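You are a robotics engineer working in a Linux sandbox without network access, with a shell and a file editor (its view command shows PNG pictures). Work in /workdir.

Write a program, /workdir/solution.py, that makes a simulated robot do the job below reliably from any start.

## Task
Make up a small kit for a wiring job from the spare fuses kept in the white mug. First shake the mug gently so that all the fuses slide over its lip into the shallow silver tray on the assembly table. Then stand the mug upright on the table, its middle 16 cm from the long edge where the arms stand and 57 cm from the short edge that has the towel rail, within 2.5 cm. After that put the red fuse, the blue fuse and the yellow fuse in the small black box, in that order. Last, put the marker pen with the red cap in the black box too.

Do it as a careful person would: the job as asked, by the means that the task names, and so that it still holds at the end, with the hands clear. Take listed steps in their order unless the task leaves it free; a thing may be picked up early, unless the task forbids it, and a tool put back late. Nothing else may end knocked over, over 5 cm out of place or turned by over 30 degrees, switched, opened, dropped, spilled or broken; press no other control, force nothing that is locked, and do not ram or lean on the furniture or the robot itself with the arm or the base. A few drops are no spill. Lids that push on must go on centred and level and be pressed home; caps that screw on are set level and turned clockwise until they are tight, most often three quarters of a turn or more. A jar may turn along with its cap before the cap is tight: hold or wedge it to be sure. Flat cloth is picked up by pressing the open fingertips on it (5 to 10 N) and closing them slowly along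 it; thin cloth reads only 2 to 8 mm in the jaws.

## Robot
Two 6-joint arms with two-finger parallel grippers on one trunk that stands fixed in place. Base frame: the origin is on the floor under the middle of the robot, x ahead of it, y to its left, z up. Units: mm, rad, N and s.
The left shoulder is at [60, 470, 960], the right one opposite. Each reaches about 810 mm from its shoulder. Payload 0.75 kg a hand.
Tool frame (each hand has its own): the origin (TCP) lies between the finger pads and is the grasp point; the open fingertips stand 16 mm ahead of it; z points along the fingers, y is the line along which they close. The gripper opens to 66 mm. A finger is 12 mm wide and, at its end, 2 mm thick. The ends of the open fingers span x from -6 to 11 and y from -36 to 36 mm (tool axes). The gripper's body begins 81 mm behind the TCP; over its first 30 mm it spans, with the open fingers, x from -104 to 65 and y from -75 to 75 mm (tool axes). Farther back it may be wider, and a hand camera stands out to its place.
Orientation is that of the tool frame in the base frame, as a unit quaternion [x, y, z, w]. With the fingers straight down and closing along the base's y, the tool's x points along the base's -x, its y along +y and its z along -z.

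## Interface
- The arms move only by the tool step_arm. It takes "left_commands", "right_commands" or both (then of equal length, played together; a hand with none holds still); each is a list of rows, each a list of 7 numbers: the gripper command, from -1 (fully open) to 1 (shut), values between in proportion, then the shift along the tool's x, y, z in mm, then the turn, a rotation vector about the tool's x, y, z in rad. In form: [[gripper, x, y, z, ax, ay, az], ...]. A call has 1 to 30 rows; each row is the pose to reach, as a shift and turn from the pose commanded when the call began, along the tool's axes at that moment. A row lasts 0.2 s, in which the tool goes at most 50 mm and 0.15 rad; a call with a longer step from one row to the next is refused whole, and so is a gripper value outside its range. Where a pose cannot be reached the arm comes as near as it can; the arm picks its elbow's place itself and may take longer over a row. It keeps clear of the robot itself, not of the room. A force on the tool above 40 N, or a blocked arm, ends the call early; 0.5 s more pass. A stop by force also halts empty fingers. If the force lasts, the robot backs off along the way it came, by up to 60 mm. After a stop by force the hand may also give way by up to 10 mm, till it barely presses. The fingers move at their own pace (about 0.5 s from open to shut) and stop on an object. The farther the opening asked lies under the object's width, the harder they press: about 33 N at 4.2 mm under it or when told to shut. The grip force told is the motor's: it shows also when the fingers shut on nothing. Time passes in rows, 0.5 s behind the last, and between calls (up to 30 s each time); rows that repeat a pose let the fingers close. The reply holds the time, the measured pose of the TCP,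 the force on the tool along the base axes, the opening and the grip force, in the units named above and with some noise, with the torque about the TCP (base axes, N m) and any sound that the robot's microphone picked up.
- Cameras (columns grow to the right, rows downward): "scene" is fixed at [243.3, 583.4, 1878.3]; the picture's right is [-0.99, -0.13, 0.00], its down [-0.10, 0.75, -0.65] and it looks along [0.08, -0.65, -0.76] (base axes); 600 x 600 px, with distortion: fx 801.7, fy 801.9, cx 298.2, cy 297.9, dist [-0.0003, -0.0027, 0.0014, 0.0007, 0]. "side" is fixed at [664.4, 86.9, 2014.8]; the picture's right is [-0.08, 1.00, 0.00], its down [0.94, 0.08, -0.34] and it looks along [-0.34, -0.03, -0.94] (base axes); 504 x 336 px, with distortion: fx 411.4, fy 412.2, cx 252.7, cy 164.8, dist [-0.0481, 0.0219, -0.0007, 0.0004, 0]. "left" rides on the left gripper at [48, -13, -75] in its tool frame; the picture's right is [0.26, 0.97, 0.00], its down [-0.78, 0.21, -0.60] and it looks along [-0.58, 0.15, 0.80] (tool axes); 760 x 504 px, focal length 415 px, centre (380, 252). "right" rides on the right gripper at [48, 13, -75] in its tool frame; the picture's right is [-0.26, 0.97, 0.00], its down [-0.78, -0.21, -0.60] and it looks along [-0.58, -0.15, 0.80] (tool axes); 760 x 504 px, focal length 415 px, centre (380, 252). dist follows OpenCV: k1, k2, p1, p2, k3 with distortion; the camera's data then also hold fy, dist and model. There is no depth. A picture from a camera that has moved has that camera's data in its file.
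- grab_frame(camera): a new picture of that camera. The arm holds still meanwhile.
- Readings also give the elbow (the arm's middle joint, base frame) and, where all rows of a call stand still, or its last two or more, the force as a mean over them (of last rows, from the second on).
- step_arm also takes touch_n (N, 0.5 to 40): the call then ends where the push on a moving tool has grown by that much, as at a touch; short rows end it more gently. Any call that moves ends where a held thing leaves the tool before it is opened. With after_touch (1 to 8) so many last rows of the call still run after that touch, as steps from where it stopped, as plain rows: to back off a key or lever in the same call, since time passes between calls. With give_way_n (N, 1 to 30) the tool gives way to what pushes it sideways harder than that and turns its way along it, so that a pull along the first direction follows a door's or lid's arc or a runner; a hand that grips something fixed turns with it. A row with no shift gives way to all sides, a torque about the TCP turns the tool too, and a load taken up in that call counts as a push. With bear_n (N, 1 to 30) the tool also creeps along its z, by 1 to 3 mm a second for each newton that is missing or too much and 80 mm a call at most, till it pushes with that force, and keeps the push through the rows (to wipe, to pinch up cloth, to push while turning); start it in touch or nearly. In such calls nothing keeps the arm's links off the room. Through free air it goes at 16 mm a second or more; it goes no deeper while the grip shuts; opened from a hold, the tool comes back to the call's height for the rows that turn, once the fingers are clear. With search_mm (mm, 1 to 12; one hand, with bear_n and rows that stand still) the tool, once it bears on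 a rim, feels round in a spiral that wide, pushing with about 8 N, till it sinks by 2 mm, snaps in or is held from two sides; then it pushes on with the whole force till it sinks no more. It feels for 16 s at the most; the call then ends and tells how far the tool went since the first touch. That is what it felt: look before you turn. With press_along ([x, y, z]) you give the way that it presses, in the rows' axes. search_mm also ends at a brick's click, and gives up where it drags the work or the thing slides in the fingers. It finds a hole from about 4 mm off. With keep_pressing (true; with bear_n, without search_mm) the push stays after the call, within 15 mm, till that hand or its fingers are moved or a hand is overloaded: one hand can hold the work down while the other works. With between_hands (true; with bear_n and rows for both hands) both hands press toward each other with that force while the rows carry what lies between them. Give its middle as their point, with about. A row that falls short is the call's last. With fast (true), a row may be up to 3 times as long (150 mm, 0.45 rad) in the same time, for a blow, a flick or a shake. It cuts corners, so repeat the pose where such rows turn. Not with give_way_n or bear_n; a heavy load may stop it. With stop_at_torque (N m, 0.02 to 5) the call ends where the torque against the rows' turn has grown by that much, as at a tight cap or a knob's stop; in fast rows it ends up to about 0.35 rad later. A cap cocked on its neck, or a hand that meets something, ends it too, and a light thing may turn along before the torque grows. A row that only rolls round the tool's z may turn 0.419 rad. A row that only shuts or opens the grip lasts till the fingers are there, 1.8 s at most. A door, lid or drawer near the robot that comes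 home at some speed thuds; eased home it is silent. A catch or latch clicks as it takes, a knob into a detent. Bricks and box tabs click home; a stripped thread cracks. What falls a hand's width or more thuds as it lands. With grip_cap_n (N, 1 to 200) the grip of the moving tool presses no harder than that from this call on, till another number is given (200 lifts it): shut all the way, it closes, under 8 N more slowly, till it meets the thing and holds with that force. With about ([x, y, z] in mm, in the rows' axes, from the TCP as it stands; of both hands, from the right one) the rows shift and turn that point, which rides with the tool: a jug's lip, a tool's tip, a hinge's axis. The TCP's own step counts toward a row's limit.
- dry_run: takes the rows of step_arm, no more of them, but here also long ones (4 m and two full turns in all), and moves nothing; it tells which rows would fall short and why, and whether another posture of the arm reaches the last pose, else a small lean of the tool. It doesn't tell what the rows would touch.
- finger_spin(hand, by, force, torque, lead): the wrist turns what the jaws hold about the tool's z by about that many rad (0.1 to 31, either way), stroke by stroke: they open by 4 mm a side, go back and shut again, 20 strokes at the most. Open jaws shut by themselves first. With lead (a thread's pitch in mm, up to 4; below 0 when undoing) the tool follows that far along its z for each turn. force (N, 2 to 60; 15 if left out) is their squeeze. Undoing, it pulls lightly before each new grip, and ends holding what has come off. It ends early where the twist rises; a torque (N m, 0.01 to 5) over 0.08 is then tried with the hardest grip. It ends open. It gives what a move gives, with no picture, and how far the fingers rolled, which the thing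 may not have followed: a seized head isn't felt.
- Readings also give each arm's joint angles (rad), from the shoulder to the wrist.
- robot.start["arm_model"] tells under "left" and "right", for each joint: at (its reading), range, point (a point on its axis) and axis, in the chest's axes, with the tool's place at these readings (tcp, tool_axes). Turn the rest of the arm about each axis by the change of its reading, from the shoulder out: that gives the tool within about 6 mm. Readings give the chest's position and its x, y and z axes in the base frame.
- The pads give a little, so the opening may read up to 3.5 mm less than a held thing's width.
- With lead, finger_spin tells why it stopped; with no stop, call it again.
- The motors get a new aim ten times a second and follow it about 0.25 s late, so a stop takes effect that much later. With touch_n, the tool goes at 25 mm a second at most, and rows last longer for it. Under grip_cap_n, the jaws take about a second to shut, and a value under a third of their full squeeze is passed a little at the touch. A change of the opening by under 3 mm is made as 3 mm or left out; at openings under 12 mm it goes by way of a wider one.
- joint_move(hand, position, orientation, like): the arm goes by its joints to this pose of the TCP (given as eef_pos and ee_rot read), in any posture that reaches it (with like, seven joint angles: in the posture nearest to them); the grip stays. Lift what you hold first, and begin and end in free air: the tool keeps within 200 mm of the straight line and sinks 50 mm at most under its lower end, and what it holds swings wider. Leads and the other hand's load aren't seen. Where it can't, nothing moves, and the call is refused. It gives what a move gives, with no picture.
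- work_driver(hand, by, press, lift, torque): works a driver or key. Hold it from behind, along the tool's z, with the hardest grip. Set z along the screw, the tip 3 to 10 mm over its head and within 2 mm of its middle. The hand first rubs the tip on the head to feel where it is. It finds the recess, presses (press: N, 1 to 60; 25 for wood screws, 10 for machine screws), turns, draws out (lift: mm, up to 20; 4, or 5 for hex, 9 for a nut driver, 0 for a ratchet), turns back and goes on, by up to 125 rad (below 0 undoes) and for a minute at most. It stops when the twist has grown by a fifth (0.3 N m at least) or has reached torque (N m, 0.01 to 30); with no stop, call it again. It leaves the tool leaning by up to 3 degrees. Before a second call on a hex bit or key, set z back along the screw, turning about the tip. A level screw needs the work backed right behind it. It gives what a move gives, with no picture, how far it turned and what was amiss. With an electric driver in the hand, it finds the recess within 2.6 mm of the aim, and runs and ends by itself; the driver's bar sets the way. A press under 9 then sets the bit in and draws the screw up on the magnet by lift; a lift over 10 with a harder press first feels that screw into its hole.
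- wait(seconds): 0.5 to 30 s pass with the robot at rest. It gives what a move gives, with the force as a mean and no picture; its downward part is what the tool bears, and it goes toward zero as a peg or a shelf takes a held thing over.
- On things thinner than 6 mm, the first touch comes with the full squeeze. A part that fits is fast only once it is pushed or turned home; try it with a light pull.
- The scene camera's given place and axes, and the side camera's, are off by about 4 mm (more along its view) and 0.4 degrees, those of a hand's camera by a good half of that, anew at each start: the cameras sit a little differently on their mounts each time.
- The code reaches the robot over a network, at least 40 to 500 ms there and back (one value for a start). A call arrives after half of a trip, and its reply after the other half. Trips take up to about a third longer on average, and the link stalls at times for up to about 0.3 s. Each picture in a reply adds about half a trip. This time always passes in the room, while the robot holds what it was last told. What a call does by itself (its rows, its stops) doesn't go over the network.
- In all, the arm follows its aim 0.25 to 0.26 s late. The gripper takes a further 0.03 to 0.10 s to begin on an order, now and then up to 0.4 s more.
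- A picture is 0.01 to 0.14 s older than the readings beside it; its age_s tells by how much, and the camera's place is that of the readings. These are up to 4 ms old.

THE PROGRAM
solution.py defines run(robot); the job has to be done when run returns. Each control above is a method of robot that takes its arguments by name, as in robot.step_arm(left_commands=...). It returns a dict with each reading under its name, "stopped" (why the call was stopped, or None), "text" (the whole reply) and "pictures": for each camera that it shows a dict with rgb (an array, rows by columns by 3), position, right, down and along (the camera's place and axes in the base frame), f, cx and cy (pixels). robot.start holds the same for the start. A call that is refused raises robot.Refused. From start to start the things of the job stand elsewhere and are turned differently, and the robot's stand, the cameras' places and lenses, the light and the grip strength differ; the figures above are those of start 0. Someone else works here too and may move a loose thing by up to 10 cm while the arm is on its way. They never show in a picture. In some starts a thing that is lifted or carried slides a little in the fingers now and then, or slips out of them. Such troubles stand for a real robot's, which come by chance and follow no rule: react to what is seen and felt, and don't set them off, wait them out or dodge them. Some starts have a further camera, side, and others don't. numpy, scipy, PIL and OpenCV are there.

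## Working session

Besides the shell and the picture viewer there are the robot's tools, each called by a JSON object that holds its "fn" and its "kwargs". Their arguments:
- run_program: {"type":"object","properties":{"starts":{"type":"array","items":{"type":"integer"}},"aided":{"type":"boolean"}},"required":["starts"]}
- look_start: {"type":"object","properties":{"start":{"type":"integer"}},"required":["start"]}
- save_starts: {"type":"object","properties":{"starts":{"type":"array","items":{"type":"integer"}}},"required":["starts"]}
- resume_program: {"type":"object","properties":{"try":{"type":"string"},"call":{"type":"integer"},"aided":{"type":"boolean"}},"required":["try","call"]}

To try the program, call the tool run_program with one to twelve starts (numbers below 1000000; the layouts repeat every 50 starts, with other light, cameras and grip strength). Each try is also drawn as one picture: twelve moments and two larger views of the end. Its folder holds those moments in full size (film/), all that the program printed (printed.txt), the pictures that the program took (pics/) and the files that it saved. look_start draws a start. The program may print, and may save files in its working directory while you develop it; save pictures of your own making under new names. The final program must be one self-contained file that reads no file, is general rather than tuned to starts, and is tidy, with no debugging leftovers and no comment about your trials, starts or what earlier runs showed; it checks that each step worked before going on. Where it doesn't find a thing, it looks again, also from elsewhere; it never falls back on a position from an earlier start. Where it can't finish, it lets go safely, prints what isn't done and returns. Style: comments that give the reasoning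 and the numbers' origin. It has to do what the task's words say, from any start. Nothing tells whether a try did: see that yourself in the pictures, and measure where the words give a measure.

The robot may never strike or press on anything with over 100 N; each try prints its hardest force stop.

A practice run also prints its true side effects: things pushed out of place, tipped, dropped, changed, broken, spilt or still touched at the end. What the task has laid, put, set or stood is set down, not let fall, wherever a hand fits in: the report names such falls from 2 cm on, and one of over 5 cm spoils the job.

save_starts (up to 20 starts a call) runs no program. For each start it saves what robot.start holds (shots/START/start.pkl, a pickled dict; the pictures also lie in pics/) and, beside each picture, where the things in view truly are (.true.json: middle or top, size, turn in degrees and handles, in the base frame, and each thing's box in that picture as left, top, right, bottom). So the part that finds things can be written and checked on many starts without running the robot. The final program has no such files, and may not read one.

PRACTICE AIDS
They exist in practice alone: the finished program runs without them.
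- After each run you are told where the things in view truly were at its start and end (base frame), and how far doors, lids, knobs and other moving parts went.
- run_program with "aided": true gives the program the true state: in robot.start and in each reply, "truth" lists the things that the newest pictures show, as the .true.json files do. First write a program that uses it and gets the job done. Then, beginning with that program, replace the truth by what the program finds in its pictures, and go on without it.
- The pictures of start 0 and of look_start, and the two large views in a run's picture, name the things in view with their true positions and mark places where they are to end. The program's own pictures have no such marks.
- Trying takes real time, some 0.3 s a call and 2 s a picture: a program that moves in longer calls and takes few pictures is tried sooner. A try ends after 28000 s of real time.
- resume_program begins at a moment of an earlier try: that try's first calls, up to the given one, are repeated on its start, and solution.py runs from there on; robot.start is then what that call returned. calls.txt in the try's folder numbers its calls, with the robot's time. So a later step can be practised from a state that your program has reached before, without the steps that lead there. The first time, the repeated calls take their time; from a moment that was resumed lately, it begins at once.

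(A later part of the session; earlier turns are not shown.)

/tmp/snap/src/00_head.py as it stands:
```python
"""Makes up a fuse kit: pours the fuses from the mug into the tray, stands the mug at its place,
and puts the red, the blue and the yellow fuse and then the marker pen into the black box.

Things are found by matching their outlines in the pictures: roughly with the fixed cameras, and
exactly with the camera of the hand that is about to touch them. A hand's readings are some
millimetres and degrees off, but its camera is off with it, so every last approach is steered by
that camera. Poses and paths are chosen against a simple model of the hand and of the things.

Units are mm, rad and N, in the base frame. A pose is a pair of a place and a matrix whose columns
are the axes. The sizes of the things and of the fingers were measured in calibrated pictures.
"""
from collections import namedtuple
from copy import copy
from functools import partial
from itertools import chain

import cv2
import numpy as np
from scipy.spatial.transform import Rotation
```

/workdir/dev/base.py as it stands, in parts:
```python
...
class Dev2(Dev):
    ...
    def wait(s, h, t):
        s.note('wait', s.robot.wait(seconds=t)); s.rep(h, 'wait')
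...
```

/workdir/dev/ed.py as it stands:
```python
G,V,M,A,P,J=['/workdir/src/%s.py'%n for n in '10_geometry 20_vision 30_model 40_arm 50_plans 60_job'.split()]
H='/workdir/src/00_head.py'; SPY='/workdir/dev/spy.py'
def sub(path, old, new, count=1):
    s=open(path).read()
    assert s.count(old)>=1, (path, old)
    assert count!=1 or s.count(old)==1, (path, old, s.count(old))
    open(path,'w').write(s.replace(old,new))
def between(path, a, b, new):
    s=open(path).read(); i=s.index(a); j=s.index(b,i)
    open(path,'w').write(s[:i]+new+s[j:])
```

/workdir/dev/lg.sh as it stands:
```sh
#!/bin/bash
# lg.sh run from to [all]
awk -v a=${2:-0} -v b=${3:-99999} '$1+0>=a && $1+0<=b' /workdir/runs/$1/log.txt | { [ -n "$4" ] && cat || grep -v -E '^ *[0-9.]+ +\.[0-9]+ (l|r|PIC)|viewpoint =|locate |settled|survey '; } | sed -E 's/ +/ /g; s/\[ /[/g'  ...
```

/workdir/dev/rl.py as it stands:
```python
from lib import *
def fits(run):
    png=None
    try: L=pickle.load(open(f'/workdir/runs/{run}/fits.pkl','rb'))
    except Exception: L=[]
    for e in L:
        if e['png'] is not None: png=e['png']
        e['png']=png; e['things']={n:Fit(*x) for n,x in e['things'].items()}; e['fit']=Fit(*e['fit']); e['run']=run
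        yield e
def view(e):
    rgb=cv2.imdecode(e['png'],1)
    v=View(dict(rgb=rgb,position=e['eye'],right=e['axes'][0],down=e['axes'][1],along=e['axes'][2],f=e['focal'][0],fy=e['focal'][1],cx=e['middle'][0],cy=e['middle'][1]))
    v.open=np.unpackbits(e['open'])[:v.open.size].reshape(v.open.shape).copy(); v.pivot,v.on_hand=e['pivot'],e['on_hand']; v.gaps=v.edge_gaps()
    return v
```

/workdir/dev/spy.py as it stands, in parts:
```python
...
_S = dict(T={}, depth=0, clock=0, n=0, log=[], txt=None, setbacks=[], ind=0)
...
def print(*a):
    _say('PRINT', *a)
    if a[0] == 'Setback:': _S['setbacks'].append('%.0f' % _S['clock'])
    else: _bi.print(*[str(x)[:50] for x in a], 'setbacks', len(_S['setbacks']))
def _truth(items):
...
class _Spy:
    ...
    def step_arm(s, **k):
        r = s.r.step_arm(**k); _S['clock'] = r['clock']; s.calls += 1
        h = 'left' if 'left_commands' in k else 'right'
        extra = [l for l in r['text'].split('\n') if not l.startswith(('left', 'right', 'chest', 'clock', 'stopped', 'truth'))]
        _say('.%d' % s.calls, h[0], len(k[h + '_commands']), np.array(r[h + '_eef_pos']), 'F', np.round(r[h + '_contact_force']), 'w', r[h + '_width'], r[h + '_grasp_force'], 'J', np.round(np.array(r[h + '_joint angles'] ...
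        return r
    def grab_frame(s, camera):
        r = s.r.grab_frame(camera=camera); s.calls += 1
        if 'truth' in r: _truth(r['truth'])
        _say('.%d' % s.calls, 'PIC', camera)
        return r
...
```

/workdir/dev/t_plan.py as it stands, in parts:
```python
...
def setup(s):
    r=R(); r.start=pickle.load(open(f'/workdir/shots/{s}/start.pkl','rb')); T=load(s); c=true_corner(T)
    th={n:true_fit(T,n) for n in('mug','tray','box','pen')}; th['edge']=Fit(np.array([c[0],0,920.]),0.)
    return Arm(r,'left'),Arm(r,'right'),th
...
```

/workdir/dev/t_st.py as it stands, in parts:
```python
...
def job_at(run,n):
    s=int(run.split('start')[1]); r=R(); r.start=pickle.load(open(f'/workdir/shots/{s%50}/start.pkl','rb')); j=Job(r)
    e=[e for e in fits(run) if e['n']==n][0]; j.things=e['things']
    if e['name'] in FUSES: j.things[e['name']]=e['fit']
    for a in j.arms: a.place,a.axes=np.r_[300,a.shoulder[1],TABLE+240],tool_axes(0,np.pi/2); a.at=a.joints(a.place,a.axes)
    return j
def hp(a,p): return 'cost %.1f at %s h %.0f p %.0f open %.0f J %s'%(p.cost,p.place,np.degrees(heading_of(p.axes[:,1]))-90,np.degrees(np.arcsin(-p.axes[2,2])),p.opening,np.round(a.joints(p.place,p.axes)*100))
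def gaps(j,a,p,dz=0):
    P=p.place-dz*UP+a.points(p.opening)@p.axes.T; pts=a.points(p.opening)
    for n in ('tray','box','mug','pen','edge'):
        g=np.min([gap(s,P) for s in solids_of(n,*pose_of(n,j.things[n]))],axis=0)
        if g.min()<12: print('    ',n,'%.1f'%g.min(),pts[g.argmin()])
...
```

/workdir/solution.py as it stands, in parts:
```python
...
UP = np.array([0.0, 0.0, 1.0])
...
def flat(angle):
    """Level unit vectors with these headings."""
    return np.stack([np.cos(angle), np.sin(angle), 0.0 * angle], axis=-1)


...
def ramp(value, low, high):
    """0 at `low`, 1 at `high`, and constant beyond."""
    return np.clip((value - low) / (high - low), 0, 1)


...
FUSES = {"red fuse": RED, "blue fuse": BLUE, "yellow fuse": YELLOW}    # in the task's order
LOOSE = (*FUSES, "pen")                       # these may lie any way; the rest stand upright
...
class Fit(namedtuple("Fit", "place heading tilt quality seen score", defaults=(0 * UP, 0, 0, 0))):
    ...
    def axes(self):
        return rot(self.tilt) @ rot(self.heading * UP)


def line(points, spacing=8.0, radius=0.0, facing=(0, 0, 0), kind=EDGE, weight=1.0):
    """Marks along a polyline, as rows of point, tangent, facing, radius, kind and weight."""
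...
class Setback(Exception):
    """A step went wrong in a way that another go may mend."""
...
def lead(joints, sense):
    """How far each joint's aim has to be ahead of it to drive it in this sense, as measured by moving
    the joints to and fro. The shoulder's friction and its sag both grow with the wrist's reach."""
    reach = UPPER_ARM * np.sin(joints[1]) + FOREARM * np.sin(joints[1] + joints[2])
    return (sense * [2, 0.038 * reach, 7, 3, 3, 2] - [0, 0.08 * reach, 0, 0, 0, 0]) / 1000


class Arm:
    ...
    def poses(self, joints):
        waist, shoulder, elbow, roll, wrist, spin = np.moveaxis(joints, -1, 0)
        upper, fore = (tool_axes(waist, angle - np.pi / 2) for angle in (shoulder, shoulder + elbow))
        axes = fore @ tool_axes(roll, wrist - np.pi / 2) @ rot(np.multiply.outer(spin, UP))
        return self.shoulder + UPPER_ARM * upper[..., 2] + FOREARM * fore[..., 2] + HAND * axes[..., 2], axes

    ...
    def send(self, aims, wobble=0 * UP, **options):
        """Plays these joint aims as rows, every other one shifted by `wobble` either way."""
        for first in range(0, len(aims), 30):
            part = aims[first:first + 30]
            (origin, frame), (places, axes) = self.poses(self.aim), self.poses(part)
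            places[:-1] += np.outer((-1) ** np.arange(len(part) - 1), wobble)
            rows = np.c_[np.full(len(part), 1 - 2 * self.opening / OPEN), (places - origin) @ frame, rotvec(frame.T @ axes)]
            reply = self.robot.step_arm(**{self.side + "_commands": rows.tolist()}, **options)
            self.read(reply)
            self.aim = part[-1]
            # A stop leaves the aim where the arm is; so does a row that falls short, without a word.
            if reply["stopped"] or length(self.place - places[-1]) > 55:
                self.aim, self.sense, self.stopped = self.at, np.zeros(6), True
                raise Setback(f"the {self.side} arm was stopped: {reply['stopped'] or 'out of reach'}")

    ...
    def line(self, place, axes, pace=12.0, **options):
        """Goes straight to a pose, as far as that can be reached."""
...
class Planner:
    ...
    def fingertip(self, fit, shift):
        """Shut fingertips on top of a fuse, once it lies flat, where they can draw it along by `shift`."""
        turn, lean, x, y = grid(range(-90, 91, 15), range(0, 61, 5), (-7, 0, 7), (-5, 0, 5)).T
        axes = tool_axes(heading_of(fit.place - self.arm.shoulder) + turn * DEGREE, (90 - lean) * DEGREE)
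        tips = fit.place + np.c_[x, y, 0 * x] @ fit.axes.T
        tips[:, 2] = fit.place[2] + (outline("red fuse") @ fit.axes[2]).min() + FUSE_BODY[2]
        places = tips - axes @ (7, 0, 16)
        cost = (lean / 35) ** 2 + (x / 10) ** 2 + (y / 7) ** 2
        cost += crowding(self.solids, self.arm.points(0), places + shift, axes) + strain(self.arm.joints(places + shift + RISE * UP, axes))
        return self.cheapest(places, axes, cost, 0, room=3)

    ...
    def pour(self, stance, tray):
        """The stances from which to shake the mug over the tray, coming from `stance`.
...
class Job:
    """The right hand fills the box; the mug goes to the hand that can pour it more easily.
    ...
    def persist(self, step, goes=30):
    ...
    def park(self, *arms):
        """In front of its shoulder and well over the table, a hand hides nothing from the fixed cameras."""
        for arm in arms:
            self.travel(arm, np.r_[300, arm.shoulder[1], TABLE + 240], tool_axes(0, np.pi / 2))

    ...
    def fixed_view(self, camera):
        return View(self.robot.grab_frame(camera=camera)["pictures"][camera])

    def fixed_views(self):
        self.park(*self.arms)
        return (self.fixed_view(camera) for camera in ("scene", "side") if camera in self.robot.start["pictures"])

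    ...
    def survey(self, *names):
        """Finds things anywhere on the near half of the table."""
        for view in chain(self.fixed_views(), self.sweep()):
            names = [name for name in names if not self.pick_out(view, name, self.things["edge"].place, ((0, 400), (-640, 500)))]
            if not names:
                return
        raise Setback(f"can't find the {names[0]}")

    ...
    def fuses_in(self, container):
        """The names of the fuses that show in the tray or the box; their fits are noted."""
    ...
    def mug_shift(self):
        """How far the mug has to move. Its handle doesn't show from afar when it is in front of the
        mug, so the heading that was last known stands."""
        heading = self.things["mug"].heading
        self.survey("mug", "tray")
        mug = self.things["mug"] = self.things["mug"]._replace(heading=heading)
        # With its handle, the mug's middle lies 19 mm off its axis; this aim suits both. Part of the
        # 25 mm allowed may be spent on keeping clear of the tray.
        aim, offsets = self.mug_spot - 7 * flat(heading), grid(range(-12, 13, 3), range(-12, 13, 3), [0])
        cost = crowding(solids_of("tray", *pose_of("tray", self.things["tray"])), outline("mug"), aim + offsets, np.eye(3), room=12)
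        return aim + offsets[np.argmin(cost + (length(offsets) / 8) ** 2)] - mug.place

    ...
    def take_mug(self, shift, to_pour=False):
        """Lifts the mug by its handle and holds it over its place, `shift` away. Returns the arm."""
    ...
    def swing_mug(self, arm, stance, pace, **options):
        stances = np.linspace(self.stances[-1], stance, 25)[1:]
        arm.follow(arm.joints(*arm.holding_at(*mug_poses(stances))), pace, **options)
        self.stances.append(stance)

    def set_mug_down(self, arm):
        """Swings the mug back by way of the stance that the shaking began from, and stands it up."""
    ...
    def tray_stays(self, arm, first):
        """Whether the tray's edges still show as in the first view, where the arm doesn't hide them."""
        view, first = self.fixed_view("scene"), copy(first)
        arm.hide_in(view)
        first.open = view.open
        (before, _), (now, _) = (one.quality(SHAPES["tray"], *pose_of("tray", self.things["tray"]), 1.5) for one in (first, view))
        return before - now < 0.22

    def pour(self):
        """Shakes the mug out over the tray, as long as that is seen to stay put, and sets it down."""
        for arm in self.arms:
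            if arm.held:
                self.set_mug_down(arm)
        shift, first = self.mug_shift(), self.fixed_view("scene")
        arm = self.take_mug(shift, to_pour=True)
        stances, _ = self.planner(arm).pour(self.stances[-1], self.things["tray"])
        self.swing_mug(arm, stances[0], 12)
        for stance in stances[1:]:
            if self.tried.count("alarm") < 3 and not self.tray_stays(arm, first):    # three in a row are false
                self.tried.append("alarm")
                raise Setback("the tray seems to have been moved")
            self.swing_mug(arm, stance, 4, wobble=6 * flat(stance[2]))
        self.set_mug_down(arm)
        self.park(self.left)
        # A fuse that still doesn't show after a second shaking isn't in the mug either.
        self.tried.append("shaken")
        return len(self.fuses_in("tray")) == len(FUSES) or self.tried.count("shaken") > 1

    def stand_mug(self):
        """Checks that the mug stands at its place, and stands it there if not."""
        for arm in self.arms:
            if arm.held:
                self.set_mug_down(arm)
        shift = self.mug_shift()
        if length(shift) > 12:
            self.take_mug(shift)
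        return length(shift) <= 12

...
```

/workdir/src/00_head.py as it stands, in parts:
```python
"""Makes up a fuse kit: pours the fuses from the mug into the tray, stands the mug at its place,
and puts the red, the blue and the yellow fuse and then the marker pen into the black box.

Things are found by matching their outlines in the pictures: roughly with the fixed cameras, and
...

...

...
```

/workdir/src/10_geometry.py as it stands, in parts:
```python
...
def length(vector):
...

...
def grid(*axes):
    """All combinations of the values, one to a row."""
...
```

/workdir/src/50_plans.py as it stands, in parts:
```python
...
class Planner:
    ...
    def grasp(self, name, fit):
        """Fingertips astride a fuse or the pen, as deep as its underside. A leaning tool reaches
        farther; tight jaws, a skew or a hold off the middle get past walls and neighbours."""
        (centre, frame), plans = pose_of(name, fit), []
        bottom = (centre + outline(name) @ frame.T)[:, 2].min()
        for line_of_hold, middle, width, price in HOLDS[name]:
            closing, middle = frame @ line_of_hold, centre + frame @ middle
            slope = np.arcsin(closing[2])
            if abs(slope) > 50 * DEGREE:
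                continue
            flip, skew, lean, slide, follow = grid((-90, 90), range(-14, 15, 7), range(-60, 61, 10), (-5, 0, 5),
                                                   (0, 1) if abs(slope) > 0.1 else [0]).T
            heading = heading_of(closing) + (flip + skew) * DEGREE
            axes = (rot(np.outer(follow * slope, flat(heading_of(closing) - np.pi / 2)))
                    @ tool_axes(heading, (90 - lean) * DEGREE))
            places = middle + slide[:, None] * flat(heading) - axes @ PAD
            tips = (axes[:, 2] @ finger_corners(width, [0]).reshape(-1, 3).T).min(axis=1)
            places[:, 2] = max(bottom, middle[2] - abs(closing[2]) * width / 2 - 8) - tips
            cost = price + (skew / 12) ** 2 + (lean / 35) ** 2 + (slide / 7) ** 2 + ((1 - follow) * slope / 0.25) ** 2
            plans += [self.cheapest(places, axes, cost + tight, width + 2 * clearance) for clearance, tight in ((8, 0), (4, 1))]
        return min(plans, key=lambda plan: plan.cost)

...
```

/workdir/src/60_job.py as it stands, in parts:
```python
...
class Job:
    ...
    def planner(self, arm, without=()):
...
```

View /workdir/v/a.png

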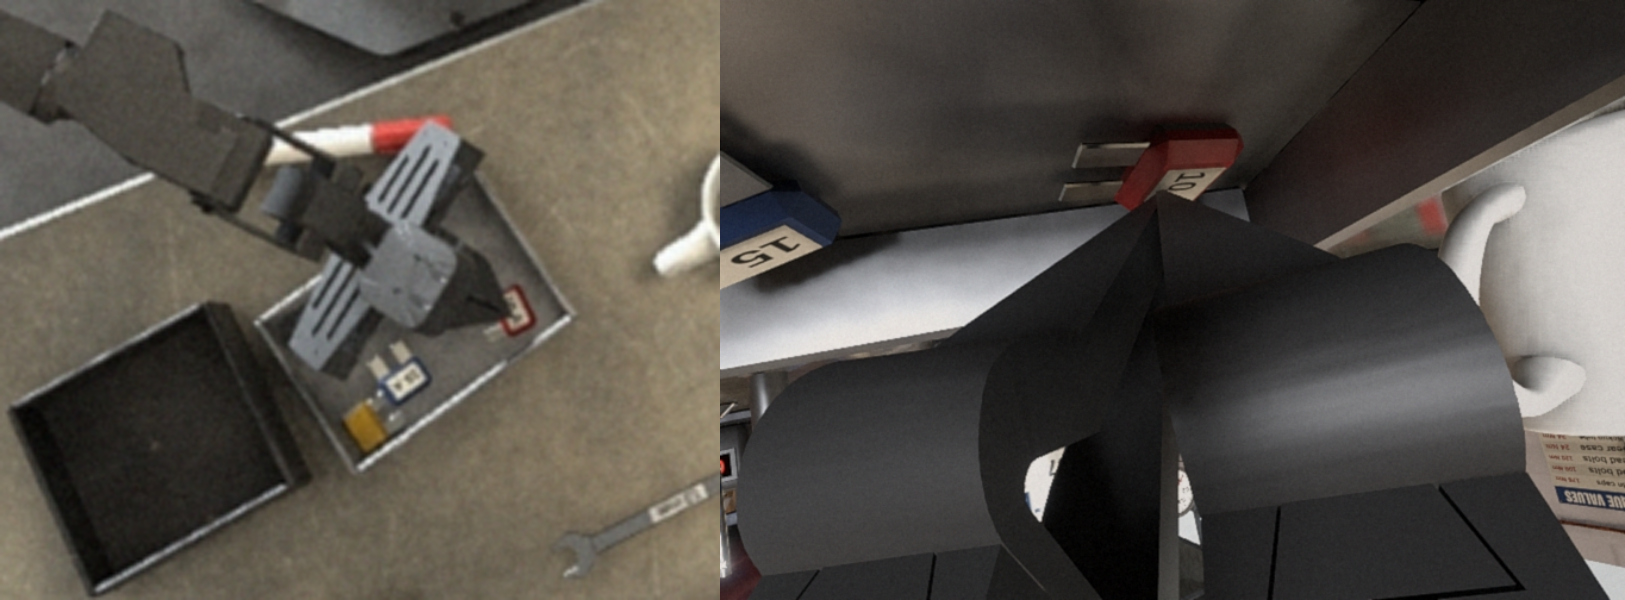

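```bash
cd /workdir/dev && export OMP_NUM_THREADS=1 OPENBLAS_NUM_THREADS=1 && python - <<'E'
from ed import *
sub(P,"grid((-90, 90), range(-14, 15, 7), range(-60, 61, 10), (-5, 0, 5),","grid((-90, 90), range(-42, 43, 7), range(-60, 61, 10), (-5, 0, 5),")
sub(P,"for clearance, tight in ((8, 0), (4, 1))]","for clearance, tight in ((12, 0.5), (8, 0), (4, 1))]")
E
cat > t_st2.py <<'E'
from t_st import *
for run,n,name in (('019_start34',61,'red fuse'),('019_start34',61,'blue fuse'),('019_start34',61,'yellow fuse')):
    j=job_at(run,n); a=j.right; f=j.things[name]; t=time.time()
    p=j.planner(a).grasp(name,f); print(name,'%.0f'%np.degrees(f.heading),hp(a,p),'%.1fs'%(time.time()-t)); gaps(j,a,p)
E
python t_st2.py
```

```text
red fuse 191 cost 11.4 at [574.9  26.  939.2] h 32 p 40 open 40 J [ 82. 107.  63. -35.  62.  46.] 0.6s
     tray 4.0 [ 31.   42.7 -42. ]
     pen 8.4 [ 61.7  25.  -84.4]
blue fuse 110 cost 13.0 at [586.7 -40.9 942.2] h 6 p 38 open 53 J [ 86. 107.  64. -85.  94. 104.] 1.0s
     tray 6.1 [ 33.  -29.4 -56. ]
     box 8.1 [ 33. -75. -72.]
     edge 11.7 [ 8.9 27.7 16. ]
yellow fuse 21 cost 40.8 at [597.2 -65.6 946.6] h -0 p 40 open 40 J [ 81. 102.  69. -78.  91. 115.] 0.7s
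     tray 0.0 [ -4.4 -24.9   6. ]
     box 4.2 [ 33. -75. -72.]
```

```bash
cd /workdir/dev && export OMP_NUM_THREADS=1 OPENBLAS_NUM_THREADS=1 && cat > t_l2.py <<'E'
from t_plan import *
o=[]
for s in range(50):
    L,Rr,th=setup(s); d=lambda a,n:length((th[n].place-a.shoulder)[:2])
    o.append((d(Rr,'tray'),s,d(L,'tray'),d(Rr,'box'),d(Rr,'pen'),d(L,'mug'),th['edge'].place[0],length(th['tray'].place-th['mug'].place)))
for r in sorted(o,reverse=True): print('%4.0f #%-2d L%4.0f box%4.0f pen%4.0f mug%4.0f edge%4.0f tm%4.0f'%r)
E
python t_l2.py | paste - - | cut -c1-140
```

```text
 707 #34 L 677 box 587 pen 577 mug 596 edge 420 tm 159	 675 #17 L 694 box 471 pen 568 mug 581 edge 371 tm 147
 672 #40 L 583 box 458 pen 600 mug 442 edge 270 tm 175	 670 #38 L 666 box 441 pen 566 mug 511 edge 320 tm 185
 667 #27 L 578 box 445 pen 584 mug 442 edge 270 tm 175	 654 #11 L 551 box 478 pen 575 mug 442 edge 270 tm 164
 638 #28 L 660 box 442 pen 462 mug 541 edge 320 tm 147	 623 #30 L 660 box 453 pen 552 mug 541 edge 320 tm 156
 621 #41 L 668 box 432 pen 489 mug 541 edge 320 tm 163	 619 #23 L 650 box 364 pen 532 mug 541 edge 320 tm 151
 618 #14 L 563 box 376 pen 461 mug 432 edge 220 tm 150	 611 #8  L 613 box 406 pen 414 mug 503 edge 270 tm 133
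 610 #15 L 604 box 316 pen 404 mug 503 edge 270 tm 127	 608 #43 L 700 box 413 pen 513 mug 541 edge 320 tm 196
 607 #31 L 675 box 392 pen 409 mug 574 edge 320 tm 127	 605 #10 L 619 box 424 pen 539 mug 503 edge 270 tm 141
 603 #45 L 576 box 367 pen 581 mug 433 edge 220 tm 167	 600 #4  L 638 box 372 pen 510 mug 503 edge 270 tm 158
 596 #22 L 624 box 378 pen 506 mug 503 edge 270 tm 149	 592 #0  L 731 box 347 pen 467 mug 574 edge 320 tm 182
 590 #20 L 606 box 336 pen 532 mug 467 edge 220 tm 148	 590 #7  L 690 box 375 pen 519 mug 574 edge 320 tm 148
 589 #46 L 646 box 366 pen 485 mug 503 edge 270 tm 169	 589 #35 L 618 box 421 pen 528 mug 442 edge 270 tm 248
 588 #48 L 608 box 420 pen 497 mug 503 edge 270 tm 143	 588 #2  L 553 box 355 pen 421 mug 503 edge 270 tm 119
 584 #26 L 563 box 430 pen 505 mug 433 edge 220 tm 167	 584 #25 L 703 box 468 pen 454 mug 574 edge 320 tm 162
 582 #42 L 694 box 413 pen 428 mug 574 edge 320 tm 156	 581 #36 L 573 box 381 pen 397 mug 433 edge 220 tm 176
 581 #19 L 681 box 450 pen 390 mug 574 edge 320 tm 147	 577 #18 L 701 box 397 pen 515 mug 574 edge 320 tm 164
 577 #13 L 630 box 383 pen 523 mug 471 edge 270 tm 214	 577 #16 L 560 box 330 pen 533 mug 433 edge 220 tm 170
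 574 #12 L 532 box 436 pen 454 mug 433 edge 220 tm 158	 569 #5  L 682 box 446 pen 433 mug 541 edge 320 tm 205
 568 #37 L 651 box 401 pen 410 mug 503 edge 270 tm 185	 563 #6  L 648 box 418 pen 502 mug 503 edge 270 tm 185
 562 #49 L 656 box 381 pen 428 mug 538 edge 270 tm 142	 558 #44 L 580 box 336 pen 472 mug 433 edge 220 tm 193
 557 #47 L 617 box 393 pen 384 mug 538 edge 270 tm 120	 555 #21 L 656 box 418 pen 523 mug 503 edge 270 tm 195
 554 #33 L 661 box 328 pen 398 mug 503 edge 270 tm 199	 551 #9  L 615 box 291 pen 475 mug 433 edge 220 tm 221
 545 #29 L 648 box 354 pen 452 mug 538 edge 270 tm 145	 543 #1  L 724 box 366 pen 389 mug 575 edge 270 tm 159
 540 #3  L 676 box 375 pen 536 mug 503 edge 270 tm 218	 530 #39 L 671 box 345 pen 475 mug 538 edge 270 tm 170
 522 #24 L 658 box 336 pen 561 mug 433 edge 220 tm 267	 508 #32 L 681 box 402 pen 589 mug 503 edge 270 tm 239
```

```bash
cd /workdir && grep -l "left the tool" runs/*/log.txt; W=150 dev/lg.sh 019_start34 178 182 all; W=150 dev/lg.sh 019_start34 247 268 all; cat > dev/resume.py <<'E'

# ---- resume helper
def _pseudo(robot, g):
    class P: pass
    r = robot.wait(seconds=0.5); st = dict(r); st['pictures'] = {}
    for c in ('scene', 'left', 'right'):
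        x = robot.grab_frame(camera=c); st['pictures'][c] = x['pictures'][c]
        if 'truth' in x: _truth(x['truth']); st['truth'] = x['truth']
    st.setdefault('chest position', robot.start.get('chest position'))
    p = P(); p.start = st; p.Refused = robot.Refused; p.step_arm = robot.step_arm; p.grab_frame = robot.grab_frame
    return p
def _fuses(job):
    job.robot.grab_frame(camera='scene'); return [(o['centre'], o['yaw'], o['tilt']) for o in _S['T']['fuses']]
E
cat > dev/x1.py <<'E'
def run(robot):
    p = _pseudo(robot, 1); job = Job(_Spy(p)); a = job.right; a.opening = 0
    a.stopped = False
    # re-sync the aim with a stop-like reset: rows are relative to the last command, so lift and come back
    _bi.print(a.place, a.at, _fuses(job))
    r = robot.step_arm(right_commands=[[1,0,0,0,0,0,0]]*3, bear_n=10, press_along=list(a.axes.T@[0,0,-1.]))
    _bi.print(r['text'][:50], r['right_eef_pos'], r['stopped'])
    d = a.axes.T@np.array([-5,-25.,0])
    r = robot.step_arm(right_commands=[[1,*(d*k/20),0,0,0] for k in range(1,21)], bear_n=10, press_along=list(a.axes.T@[0,0,-1.]))
    _bi.print(r['right_eef_pos'], r['stopped'], _fuses(job))
E
cat src/*.py dev/spy.py dev/resume.py dev/x1.py > solution.py
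```

```text
runs/014_start2/log.txt
runs/015_start17/log.txt
runs/015_start34/log.txt
runs/018_start19/log.txt
runs/019_start34/log.txt
 178.2 .80 l 18 [574.3 -29.1 1077.6] F [-20. 18. -0.] w 10.0 27.2 J [92 101 96] 
 178.2 LOAD mug [552.4 -64.2 1044.6] tilt 130.0 true(last pic) {'centre': [548.0, -40.0, 1039.0], 'tilt': 118, 'yaw': 70.0}
 178.2 set_mug_down left
 178.2 swing_mug left [545.5 -41.6 0.8 -0.2 1.5] 12
 181.4 .81 l 12 [500.8 -69.9 1076.9] F [-0. 2. -12.] w 10.2 26.9 J [70 114 72] 
 181.4 PRINT Setback: the left arm was stopped: out of reach
 181.4 recover 
 247.4 .110 l 8 [519.9 141.2 1003.5] F [-12. 11. -2.] w 27.8 0.1 J [28 158 52] 
 247.4 .111 PIC left
 247.4 #31 refine mug [588.2 178.4 916.3] h 231 tilt [-0.2 0.9] q 0.86 seen 0.38 ERR [-1.3 0. -3.2] yaw 2.1 ttilt 0 0.9s
 247.4 steer = [541.9 123.2 973.7] [] 
 250.6 .112 l 3 [523.2 136.2 997.9] F [-14. 9. -2.] w 27.8 0.0 J [30 157 51] 
 252.1 .113 l 3 [526.7 134. 993.7] F [-14. 8. -1.] w 27.8 0.1 J [32 156 50] 
 253.6 .114 l 3 [530.7 132.7 988. ] F [-15. 8. -1.] w 27.8 0.1 J [34 154 51] 
 255.2 .115 l 4 [534.9 129.6 984.3] F [-12. 9. 0.] w 27.5 0.0 J [35 153 49] 
 256.8 .116 l 3 [538. 125.4 977.6] F [-13. 10. -1.] w 27.5 0.1 J [38 152 48] 
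 258.3 .117 l 3 [540.5 121.3 974.9] F [-17. 9. -2.] w 27.5 0.0 J [40 149 49] 
 258.3 press = 0.8 | off [-1.4 -1.9 1.2]
 260.2 .118 l 4 [542.1 121.9 975.1] F [-13. 8. 0.] w 9.0 27.0 J [40 149 49] 
 263.9 .119 l 15 [543.8 126.1 1018.8] F [-1. -0. 1.] w 0.0 18.7 J [36 140 62] stopped in row 12 (left hand): the held thing left the tool; 
 263.9 PRINT Setback: the left arm was stopped: stopped in row 12 (left hand): the held thing left the tool; the commanded pose is now the measured on
 263.9 recover 
 265.6 .120 l 4 [543.9 126.1 1018.8] F [-3. 1. -0.] w 0.0 18.8 J [36 140 62] 
 267.3 .121 r 4 [300.4 -470.4 1158.4] F [0. 0. 1.] w 66.0 0.2 J [-34 158 190] 
 267.3 pour 
 267.3 mug_shift 
 267.3 survey mug tray
```

{"fn": "resume_program", "kwargs": {"try": "019_start34", "call": 224, "aided": true}}

```text
start 34: the program crashed; ended at 518 s after 3 calls; force stops 0; side effects: fuse is still touched; picture: runs/021_start34/film.png
truly, at the start (base frame, mm): mug middle [562.0, 180.0, 967.0], turned -180.0 degrees; parts tray middle [567.0, 22.0, 935.0], turned -76.0 degrees; assembly table top [832.0, -173.0, 920.0], turned -90.0 degrees; fuse middle [582.0, 168.0, 931.0], turned -90.0 degrees; parts tray middle [581.0, -200.0, 947.0], turned -83.0 degrees; fuse middle [582.0, 193.0, 936.0], turned -90.0 degrees; fuse middle [582.0, 195.0, 943.0], turned -98.0 degrees; marker pen middle [450.0, -45.0, 929.0], turned 75.0 degrees
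truly, at the end (base frame, mm): mug middle [589.0, 167.0, 967.0], turned -83.0 degrees; parts tray middle [568.0, -36.0, 935.0], turned -76.0 degrees; assembly table top [832.0, -173.0, 920.0], turned -90.0 degrees; fuse middle [584.0, 12.0, 928.0], turned 6.0 degrees; parts tray middle [581.0, -200.0, 947.0], turned -83.0 degrees; fuse middle [593.0, -58.0, 932.0], turned -75.0 degrees; fuse middle [614.0, -83.0, 928.0], turned 15.0 degrees; marker pen middle [450.0, -45.0, 929.0], turned 75.0 degrees; spanner middle [725.0, 70.0, 923.0], turned -86.0 degrees; fuel injector middle [725.0, -120.0, 995.0], turned -90.0 degrees; tappet middle [815.0, -50.0, 947.0], turned -90.0 degrees; tappet middle [811.0, -95.0, 947.0], turned -90.0 degrees; tappet middle [807.0, -140.0, 947.0], turned -90.0 degrees; fitted oil filter middle [850.0, 40.0, 1028.0], turned -90.0 degrees; test port plug middle [850.0, 125.0, 973.0], turned -90.0 degrees; piston middle [820.0, -230.0, 972.0], turned -70.0 degrees
Traceback (most recent call last):
  File "solution.py", line 1518, in run
    p = _pseudo(robot, 1); job = Job(_Spy(p)); a = job.right; a.opening = 0
  File "solution.py", line 1511, in _pseudo
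    if 'truth' in x: _truth(x['truth']); st['truth'] = x['truth']
                     ~~~~~~^^^^^^^^^^^^
  File "solution.py", line 1390, in _truth
    if n in ('tray', 'box', 'pen', 'mug') and n in T and n not in [a.held for a in _S['job'].arms] and n not in _S.get('was', ()):
                                                                                   ~~^^^^^^^
KeyError: 'job'
```

```bash
cd /workdir && sed -i "s/^    class P: pass/    class P: arms = []\n    _S['job'] = P/" dev/resume.py && cat src/*.py dev/spy.py dev/resume.py dev/x1.py > solution.py; for r in 014_start2 015_start17 015_start34 018_start19; do grep -B3 "PRINT.*left the tool" runs/$r/log.txt | sed -E 's/ +/ /g' | cut -c1-130; done
```

```text
 604.8 press = 10.5 | off [ 2.1 1.4 10.7]
 607.7 .259 r 6 [365.9 0.4 948.8] F [ 0. -3. 6.] w 28.1 13.9 
 609.6 .260 r 12 [365.3 0.9 950.3] F [5. 8. 4.] w 0.0 18.7 stopped in row 3 (right hand): the held thing left the tool; the comman
 609.6 PRINT Setback: the right arm was stopped: stopped in row 3 (right hand): the held thing left the tool; the commanded pose i
 238.9 LOAD mug [ 555.4 -82.8 1022.4] tilt 83.9 true(last pic) {'centre': [541.0, -99.0, 1001.0], 'tilt': 79, 'yaw': -137.0}
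 238.9 swing_mug [502.7 -25.8 0.5 0. 1.5] 12
 241.0 .122 l 11 [ 523. -64. 1077.4] F [-1. 0. -2.] w 0.0 16.1 stopped in row 5 (left hand): the held thing left the tool; the com
 241.0 PRINT Setback: the left arm was stopped: stopped in row 5 (left hand): the held thing left the tool; the commanded pose is 
 935.6 LOAD mug [ 559.2 -17.5 1033.1] tilt 84.0 true(last pic) {'centre': [561.0, -27.0, 1050.0], 'tilt': 90, 'yaw': 111.0}
 935.6 swing_mug [584.5 64.6 0.9 0.2 1.5] 12
 937.7 .528 l 5 [ 566.5 12.7 1076.1] F [-2. 1. -1.] w 0.0 21.4 stopped in row 4 (left hand): the held thing left the tool; the com
 937.7 PRINT Setback: the left arm was stopped: stopped in row 4 (left hand): the held thing left the tool; the commanded pose is 
 525.5 .253 r 3 [452. -39.3 948.1] F [-10. -7. 0.] w 47.8 0.1 J [ 51 134 85] 
 525.5 press = 1.7 | off [ 1.4 -0. 1.9]
 529.3 .254 r 6 [456.3 -38.7 953.9] F [5. 3. 2.] w 0.0 17.4 J [ 51 134 85] stopped in row 6 (right hand): the held thing left the 
 529.3 PRINT Setback: the right arm was stopped: stopped in row 6 (right hand): the held thing left the tool; the commanded pose i
```

{"fn": "resume_program", "kwargs": {"try": "019_start34", "call": 224, "aided": true}}

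```text
start 34: the program ran to its end; ended at 526 s after 8 calls; force stops 0; side effects: table tray is still touched; picture: runs/022_start34/film.png
truly, at the start (base frame, mm): mug middle [562.0, 180.0, 967.0], turned -180.0 degrees; parts tray middle [567.0, 22.0, 935.0], turned -76.0 degrees; assembly table top [832.0, -173.0, 920.0], turned -90.0 degrees; fuse middle [582.0, 168.0, 931.0], turned -90.0 degrees; parts tray middle [581.0, -200.0, 947.0], turned -83.0 degrees; fuse middle [582.0, 193.0, 936.0], turned -90.0 degrees; fuse middle [582.0, 195.0, 943.0], turned -98.0 degrees; marker pen middle [450.0, -45.0, 929.0], turned 75.0 degrees
truly, at the end (base frame, mm): mug middle [589.0, 167.0, 967.0], turned -83.0 degrees; parts tray middle [568.0, -36.0, 935.0], turned -76.0 degrees; assembly table top [832.0, -173.0, 920.0], turned -90.0 degrees; fuse middle [584.0, 15.0, 928.0], turned 5.0 degrees; parts tray middle [581.0, -200.0, 947.0], turned -83.0 degrees; fuse middle [593.0, -58.0, 932.0], turned -75.0 degrees; fuse middle [614.0, -83.0, 928.0], turned 15.0 degrees; marker pen middle [450.0, -45.0, 929.0], turned 75.0 degrees; spanner middle [725.0, 70.0, 923.0], turned -86.0 degrees; fuel injector middle [725.0, -120.0, 995.0], turned -90.0 degrees; tappet middle [815.0, -50.0, 947.0], turned -90.0 degrees; tappet middle [811.0, -95.0, 947.0], turned -90.0 degrees; tappet middle [807.0, -140.0, 947.0], turned -90.0 degrees; fitted oil filter middle [850.0, 40.0, 1028.0], turned -90.0 degrees; test port plug middle [850.0, 125.0, 973.0], turned -90.0 degrees; piston middle [820.0, -230.0, 972.0], turned -70.0 degrees
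[570.6  22.2 955.6] [ 0.8  1.   0.7 -0.2  0.6  0.1] [([584.0, 12.0, 928.0], 6.0, 0), ([593.0, -58.0, 932.0], -75.0, 17), ([614.0, -83.0, 928.0], 15.0, 180)]
clock: 520.3
left_eef_pos: [301.2, 467.7, 1154.0]
 [571.9, 23.9, 955.1] None
[568.3, 0.7, 947.4] None [([584.0, 15.0, 928.0], 5.0, 0), ([593.0, -58.0, 932.0], -75.0, 17), ([614.0, -83.0, 928.0], 15.0, 180)]
```

```bash
cd /workdir/dev && python - <<'E'
from ed import *
sub(P,"""        cost = (lean / 35) ** 2 + (x / 10) ** 2 + (y / 7) ** 2
""","""        cost = (lean / 35) ** 2 + (x / 10) ** 2 + (y / 7) ** 2 + 15 * ramp(lean, 38, 48)    # from 45 degrees they slide off
""")
sub(A,"""            if reply["stopped"] or length(self.place - places[-1]) > 55:
""","""            if reply["stopped"] or length(self.place - self.poses(self.aim - lead(self.at, 0))[0]) > 50:
""")
between(J,"    def pour(self):","    def stand_mug",'''    def pour(self):
        """Shakes the mug out over the tray, as long as that is seen to stay put, and sets it down."""
        for arm in self.arms:
            if arm.held:
                self.set_mug_down(arm)
        if "shaken" in self.tried:
            self.park(self.left)
            # A fuse that still doesn't show after a second shaking isn't in the mug either.
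            if len(self.fuses_in("tray")) == len(FUSES) or self.tried.count("shaken") > 1:
                return True
        shift, first = self.mug_shift(), self.fixed_view("scene")
        arm = self.take_mug(shift, to_pour=True)
        stances, _ = self.planner(arm).pour(self.stances[-1], self.things["tray"])
        self.swing_mug(arm, stances[0], 12)
        for stance in stances[1:]:
            if self.tried.count("alarm") < 3 and not self.tray_stays(arm, first):    # three in a row are false
                self.tried.append("alarm")
                raise Setback("the tray seems to have been moved")
            self.swing_mug(arm, stance, 4, wobble=6 * flat(stance[2]))
        self.tried.append("shaken")
        return False

''')
sub(J,"self.mug_spot - 7 * flat(heading)","self.mug_spot - 5 * flat(heading)")
E
cat > x2.py <<'E'
def run(robot):
    p = _pseudo(robot, 1); job = Job(_Spy(p)); job.right.opening = job.right.width
    try:
        job.right.line(job.right.place + 60 * UP, job.right.axes, 8)
        job.things["edge"] = max(map(find_long_edge, job.fixed_views()), key=lambda fit: fit.quality)
        job.survey("mug", "tray", "box", "pen")
        for name in LOOSE:
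            ok = job.persist(partial(job.box_up, name), 12); _bi.print(name, ok, _S['clock'], job.setbacks)
            if not ok: break
        job.persist(job.clear_away, goes=3)
    finally: _pk.dump(_S['log'], open('fits.pkl', 'wb'))
E
cd ..; cat src/*.py dev/spy.py dev/resume.py dev/x2.py > solution.py
```

```text
(no output)
```

{"fn": "resume_program", "kwargs": {"try": "019_start34", "call": 224, "aided": true}}

```text
start 34: the program crashed; ended at 522 s after 5 calls; force stops 0; side effects: none; picture: runs/023_start34/film.png
truly, at the start (base frame, mm): mug middle [562.0, 180.0, 967.0], turned -180.0 degrees; parts tray middle [567.0, 22.0, 935.0], turned -76.0 degrees; assembly table top [832.0, -173.0, 920.0], turned -90.0 degrees; fuse middle [582.0, 168.0, 931.0], turned -90.0 degrees; parts tray middle [581.0, -200.0, 947.0], turned -83.0 degrees; fuse middle [582.0, 193.0, 936.0], turned -90.0 degrees; fuse middle [582.0, 195.0, 943.0], turned -98.0 degrees; marker pen middle [450.0, -45.0, 929.0], turned 75.0 degrees
truly, at the end (base frame, mm): mug middle [589.0, 167.0, 967.0], turned -83.0 degrees; parts tray middle [568.0, -36.0, 935.0], turned -76.0 degrees; assembly table top [832.0, -173.0, 920.0], turned -90.0 degrees; fuse middle [584.0, 12.0, 928.0], turned 6.0 degrees; parts tray middle [581.0, -200.0, 947.0], turned -83.0 degrees; fuse middle [593.0, -58.0, 932.0], turned -75.0 degrees; fuse middle [614.0, -83.0, 928.0], turned 15.0 degrees; marker pen middle [450.0, -45.0, 929.0], turned 75.0 degrees; spanner middle [725.0, 70.0, 923.0], turned -86.0 degrees; fuel injector middle [725.0, -120.0, 995.0], turned -90.0 degrees; tappet middle [815.0, -50.0, 947.0], turned -90.0 degrees; tappet middle [811.0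, -95.0, 947.0], turned -90.0 degrees; fitted oil filter middle [850.0, 40.0, 1028.0], turned -90.0 degrees; tappet middle [807.0, -140.0, 947.0], turned -90.0 degrees; test port plug middle [850.0, 125.0, 973.0], turned -90.0 degrees; piston middle [820.0, -230.0, 972.0], turned -70.0 degrees
Traceback (most recent call last):
  File "solution.py", line 1523, in run
    job.right.line(job.right.place + 60 * UP, job.right.axes, 8)
    ~~~~~~~~~~~~~~^^^^^^^^^^^^^^^^^^^^^^^^^^^^^^^^^^^^^^^^^^^^^^
  File "solution.py", line 678, in line
    self.follow(path, pace, **options)
    ~~~~~~~~~~~^^^^^^^^^^^^^^^^^^^^^^^
  File "solution.py", line 668, in follow
    self.send(np.array([[np.interp(step, rows, column) for column in np.transpose(aims)]
    ~~~~~~~~~^^^^^^^^^^^^^^^^^^^^^^^^^^^^^^^^^^^^^^^^^^^^^^^^^^^^^^^^^^^^^^^^^^^^^^^^^^^
  File "solution.py", line 647, in send
    if reply["stopped"] or length(self.place - self.poses(self.aim - lead(self.at, 0))[0]) > 50:
                                                                     ~~~~^^^^^^^^^^^^
  File "solution.py", line 565, in lead
    return (sense * [2, 0.038 * reach, 7, 3, 3, 2] - [0, 0.08 * reach, 0, 0, 0, 0]) / 1000
            ~~~~~~~~~~~~~~~~~~~~~~~~~~~~~~~~~~~~~~~^~~~~~~~~~~~~~~~~~~~~~~~~~~~~~~
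TypeError: unsupported operand type(s) for -: 'list' and 'list'
```

```bash
cd /workdir/dev && python - <<'E'
from ed import *
sub(A,"""            if reply["stopped"] or length(self.place - self.poses(self.aim - lead(self.at, 0))[0]) > 50:
""","""            sagged, _ = self.poses(self.aim - lead(self.at, np.zeros(6)))
            if reply["stopped"] or length(self.place - sagged) > 50:
""")
sub('x2.py',"    try:\n","    for a in job.arms: a.aim = a.at + lead(a.at, np.zeros(6))\n    try:\n")
E
cd ..; cat src/*.py dev/spy.py dev/resume.py dev/x2.py > solution.py
```

```text
(no output)
```

{"fn": "resume_program", "kwargs": {"try": "019_start34", "call": 224, "aided": true}}

```text
start 34: the program ran to its end; ended at 1375 s after 342 calls; force stops 0; side effects: none; picture: runs/024_start34/film.png
truly, at the start (base frame, mm): mug middle [562.0, 180.0, 967.0], turned -180.0 degrees; parts tray middle [567.0, 22.0, 935.0], turned -76.0 degrees; assembly table top [832.0, -173.0, 920.0], turned -90.0 degrees; fuse middle [582.0, 168.0, 931.0], turned -90.0 degrees; parts tray middle [581.0, -200.0, 947.0], turned -83.0 degrees; fuse middle [582.0, 193.0, 936.0], turned -90.0 degrees; fuse middle [582.0, 195.0, 943.0], turned -98.0 degrees; marker pen middle [450.0, -45.0, 929.0], turned 75.0 degrees
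truly, at the end (base frame, mm): mug middle [589.0, 167.0, 967.0], turned -83.0 degrees; parts tray middle [567.0, -42.0, 935.0], turned -74.0 degrees; assembly table top [832.0, -173.0, 920.0], turned -90.0 degrees; fuse middle [609.0, -198.0, 928.0], turned 8.0 degrees; parts tray middle [585.0, -204.0, 947.0], turned -82.0 degrees; fuse middle [555.0, -39.0, 928.0], turned -74.0 degrees; fuse middle [558.0, -81.0, 928.0], turned 21.0 degrees; marker pen middle [142.0, -123.0, 54.0], turned 45.0 degrees
red fuse True 628.4 0
blue fuse False 1340.3 5
```

```bash
cd /workdir && grep -E 'PRINT|MOVED| take | draw_out | put |TRUE fuses|press =' runs/024_start34/log.txt | sed -E 's/ +/ /g' | cut -c1-150 | awk '{k=$0; sub(/^ *[0-9.]+ /,"",k); if(k!=p) print; p=k}' | head -80
```

```text
 537.1 TRUE fuses [([584.0, 12.0, 928.0], 6.0, 0), ([593.0, -58.0, 932.0], -75.0, 17), ([614.0, -83.0, 928.0], 15.0, 180)]
 542.2 take right red fuse Plan(12.9 at [573.2 31.7 951.5] h 32 p 40 open 40)
 578.1 press = 2.7 | off [1.8 0.8 4.9]
 586.5 put right box
 615.3 press = 2.8 | off [2.7 2. 9. ]
 628.4 TRUE fuses [([607.0, -195.0, 928.0], 7.0, 0), ([593.0, -58.0, 932.0], -75.0, 17), ([614.0, -83.0, 928.0], 15.0, 180)]
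 638.0 take right blue fuse Plan(14.8 at [588.9 -39.2 940.3] h -152 p 40 open 53)
 677.9 press = 21.9 | off [ 7.4 -7.3 21. ]
 677.9 PRINT Setback: a finger landed beside the blue fuse on something else
 696.0 MOVED pen [450.0, -45.0, 929.0] 75.0 -> [142.0, -123.0, 54.0] 45.0 36
 696.0 TRUE fuses [([607.0, -195.0, 928.0], 7.0, 0), ([593.0, -58.0, 932.0], -75.0, 17), ([614.0, -83.0, 928.0], 15.0, 180)]
 702.5 take right blue fuse Plan(3.9 at [579.8 -44.5 941.7] h -150 p 40 open 45)
 739.4 press = 19.5 | off [ 2.4 0.3 19.6]
 739.4 PRINT Setback: a finger landed beside the blue fuse on something else
 756.0 TRUE fuses [([607.0, -195.0, 928.0], 7.0, 0), ([593.0, -58.0, 932.0], -75.0, 17), ([614.0, -83.0, 928.0], 15.0, 180)]
 763.4 take right blue fuse Plan(5.2 at [584.3 -37. 944.7] h -153 p 40 open 45)
 805.4 press = 10.2 | off [ 0.2 4.1 10.8]
 805.4 PRINT Setback: a finger landed beside the blue fuse on something else
 823.0 TRUE fuses [([607.0, -195.0, 928.0], 7.0, 0), ([591.0, -57.0, 932.0], -74.0, 17), ([612.0, -82.0, 928.0], 16.0, 180)]
 829.4 draw_out right blue fuse Plan(7.1 at [589.6 -41.5 953.1] h 40 p 50 open 0) [-26. 14.9 0. ]
 866.5 press = 16.6 | off [ 0.8 1.6 18.3]
 883.6 TRUE fuses [([607.0, -195.0, 928.0], 7.0, 0), ([592.0, -60.0, 932.0], -74.0, 17), ([612.0, -85.0, 928.0], 15.0, 180)]
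 889.6 take right blue fuse Plan(5.4 at [585. -42.9 943.7] h -150 p 39 open 53)
 928.8 press = 13.0 | off [ 0.6 3.2 13.5]
 928.8 PRINT Setback: a finger landed beside the blue fuse on something else
 949.1 TRUE fuses [([607.0, -195.0, 928.0], 7.0, 0), ([592.0, -60.0, 932.0], -74.0, 17), ([612.0, -85.0, 928.0], 15.0, 180)]
 955.2 draw_out right blue fuse Plan(7.9 at [591.6 -51.5 945.4] h 39 p 55 open 0) [-26.2 14.6 0. ]
 996.0 press = 15.1 | off [ 0.9 0.6 14.4]
1011.9 TRUE fuses [([607.0, -195.0, 928.0], 7.0, 0), ([579.0, -50.0, 928.0], -77.0, 0), ([614.0, -86.0, 928.0], 16.0, 180)]
1018.1 draw_out right yellow fuse Plan(31.7 at [599. -75.1 951. ] h 6 p 50 open 0) [-20.6 21.8 0. ]
1051.4 press = 9.1 | off [ 0.2 1.7 10.2]
1067.9 TRUE fuses [([607.0, -195.0, 928.0], 7.0, 0), ([577.0, -44.0, 928.0], -75.0, 0), ([598.0, -70.0, 928.0], 15.0, 180)]
1074.0 draw_out right blue fuse Plan(6.9 at [572.9 -28.9 946.9] h 41 p 50 open 0) [-29.2 6.8 0. ]
1112.8 press = 8.7 | off [5. 0.3 9.4]
1130.0 TRUE fuses [([607.0, -195.0, 928.0], 7.0, 0), ([556.0, -34.0, 928.0], -75.0, 0), ([598.0, -70.0, 928.0], 15.0, 180)]
1136.5 take right yellow fuse Plan(8.3 at [596.6 -47.9 943.5] h 20 p 50 open 40)
1166.9 press = 7.7 | off [0.2 4.2 7.7]
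1175.2 put right tray
1206.7 press = 4.9 | off [2. 1.7 5.9]
1218.9 TRUE fuses [([607.0, -195.0, 928.0], 7.0, 0), ([557.0, -36.0, 928.0], -74.0, 0), ([598.0, -57.0, 928.0], 20.0, 180)]
1241.7 take left blue fuse Plan(11.6 at [545. -6.5 930.9] h -244 p 50 open 48)
1274.5 press = 10.9 | off [ 4.2 -0.3 10.5]
1274.5 PRINT Setback: a finger landed beside the blue fuse on something else
1292.2 TRUE fuses [([607.0, -195.0, 928.0], 7.0, 0), ([555.0, -36.0, 928.0], -74.0, 0), ([596.0, -57.0, 928.0], 21.0, 180)]
1298.4 take right yellow fuse Plan(6.5 at [590.5 -34.8 959.2] h 25 p 40 open 48)
1332.0 press = 5.3 | off [-0.2 3.2 5.1]
1365.2 press = 33.4 | off [ 3.2 0.5 33.8]
```

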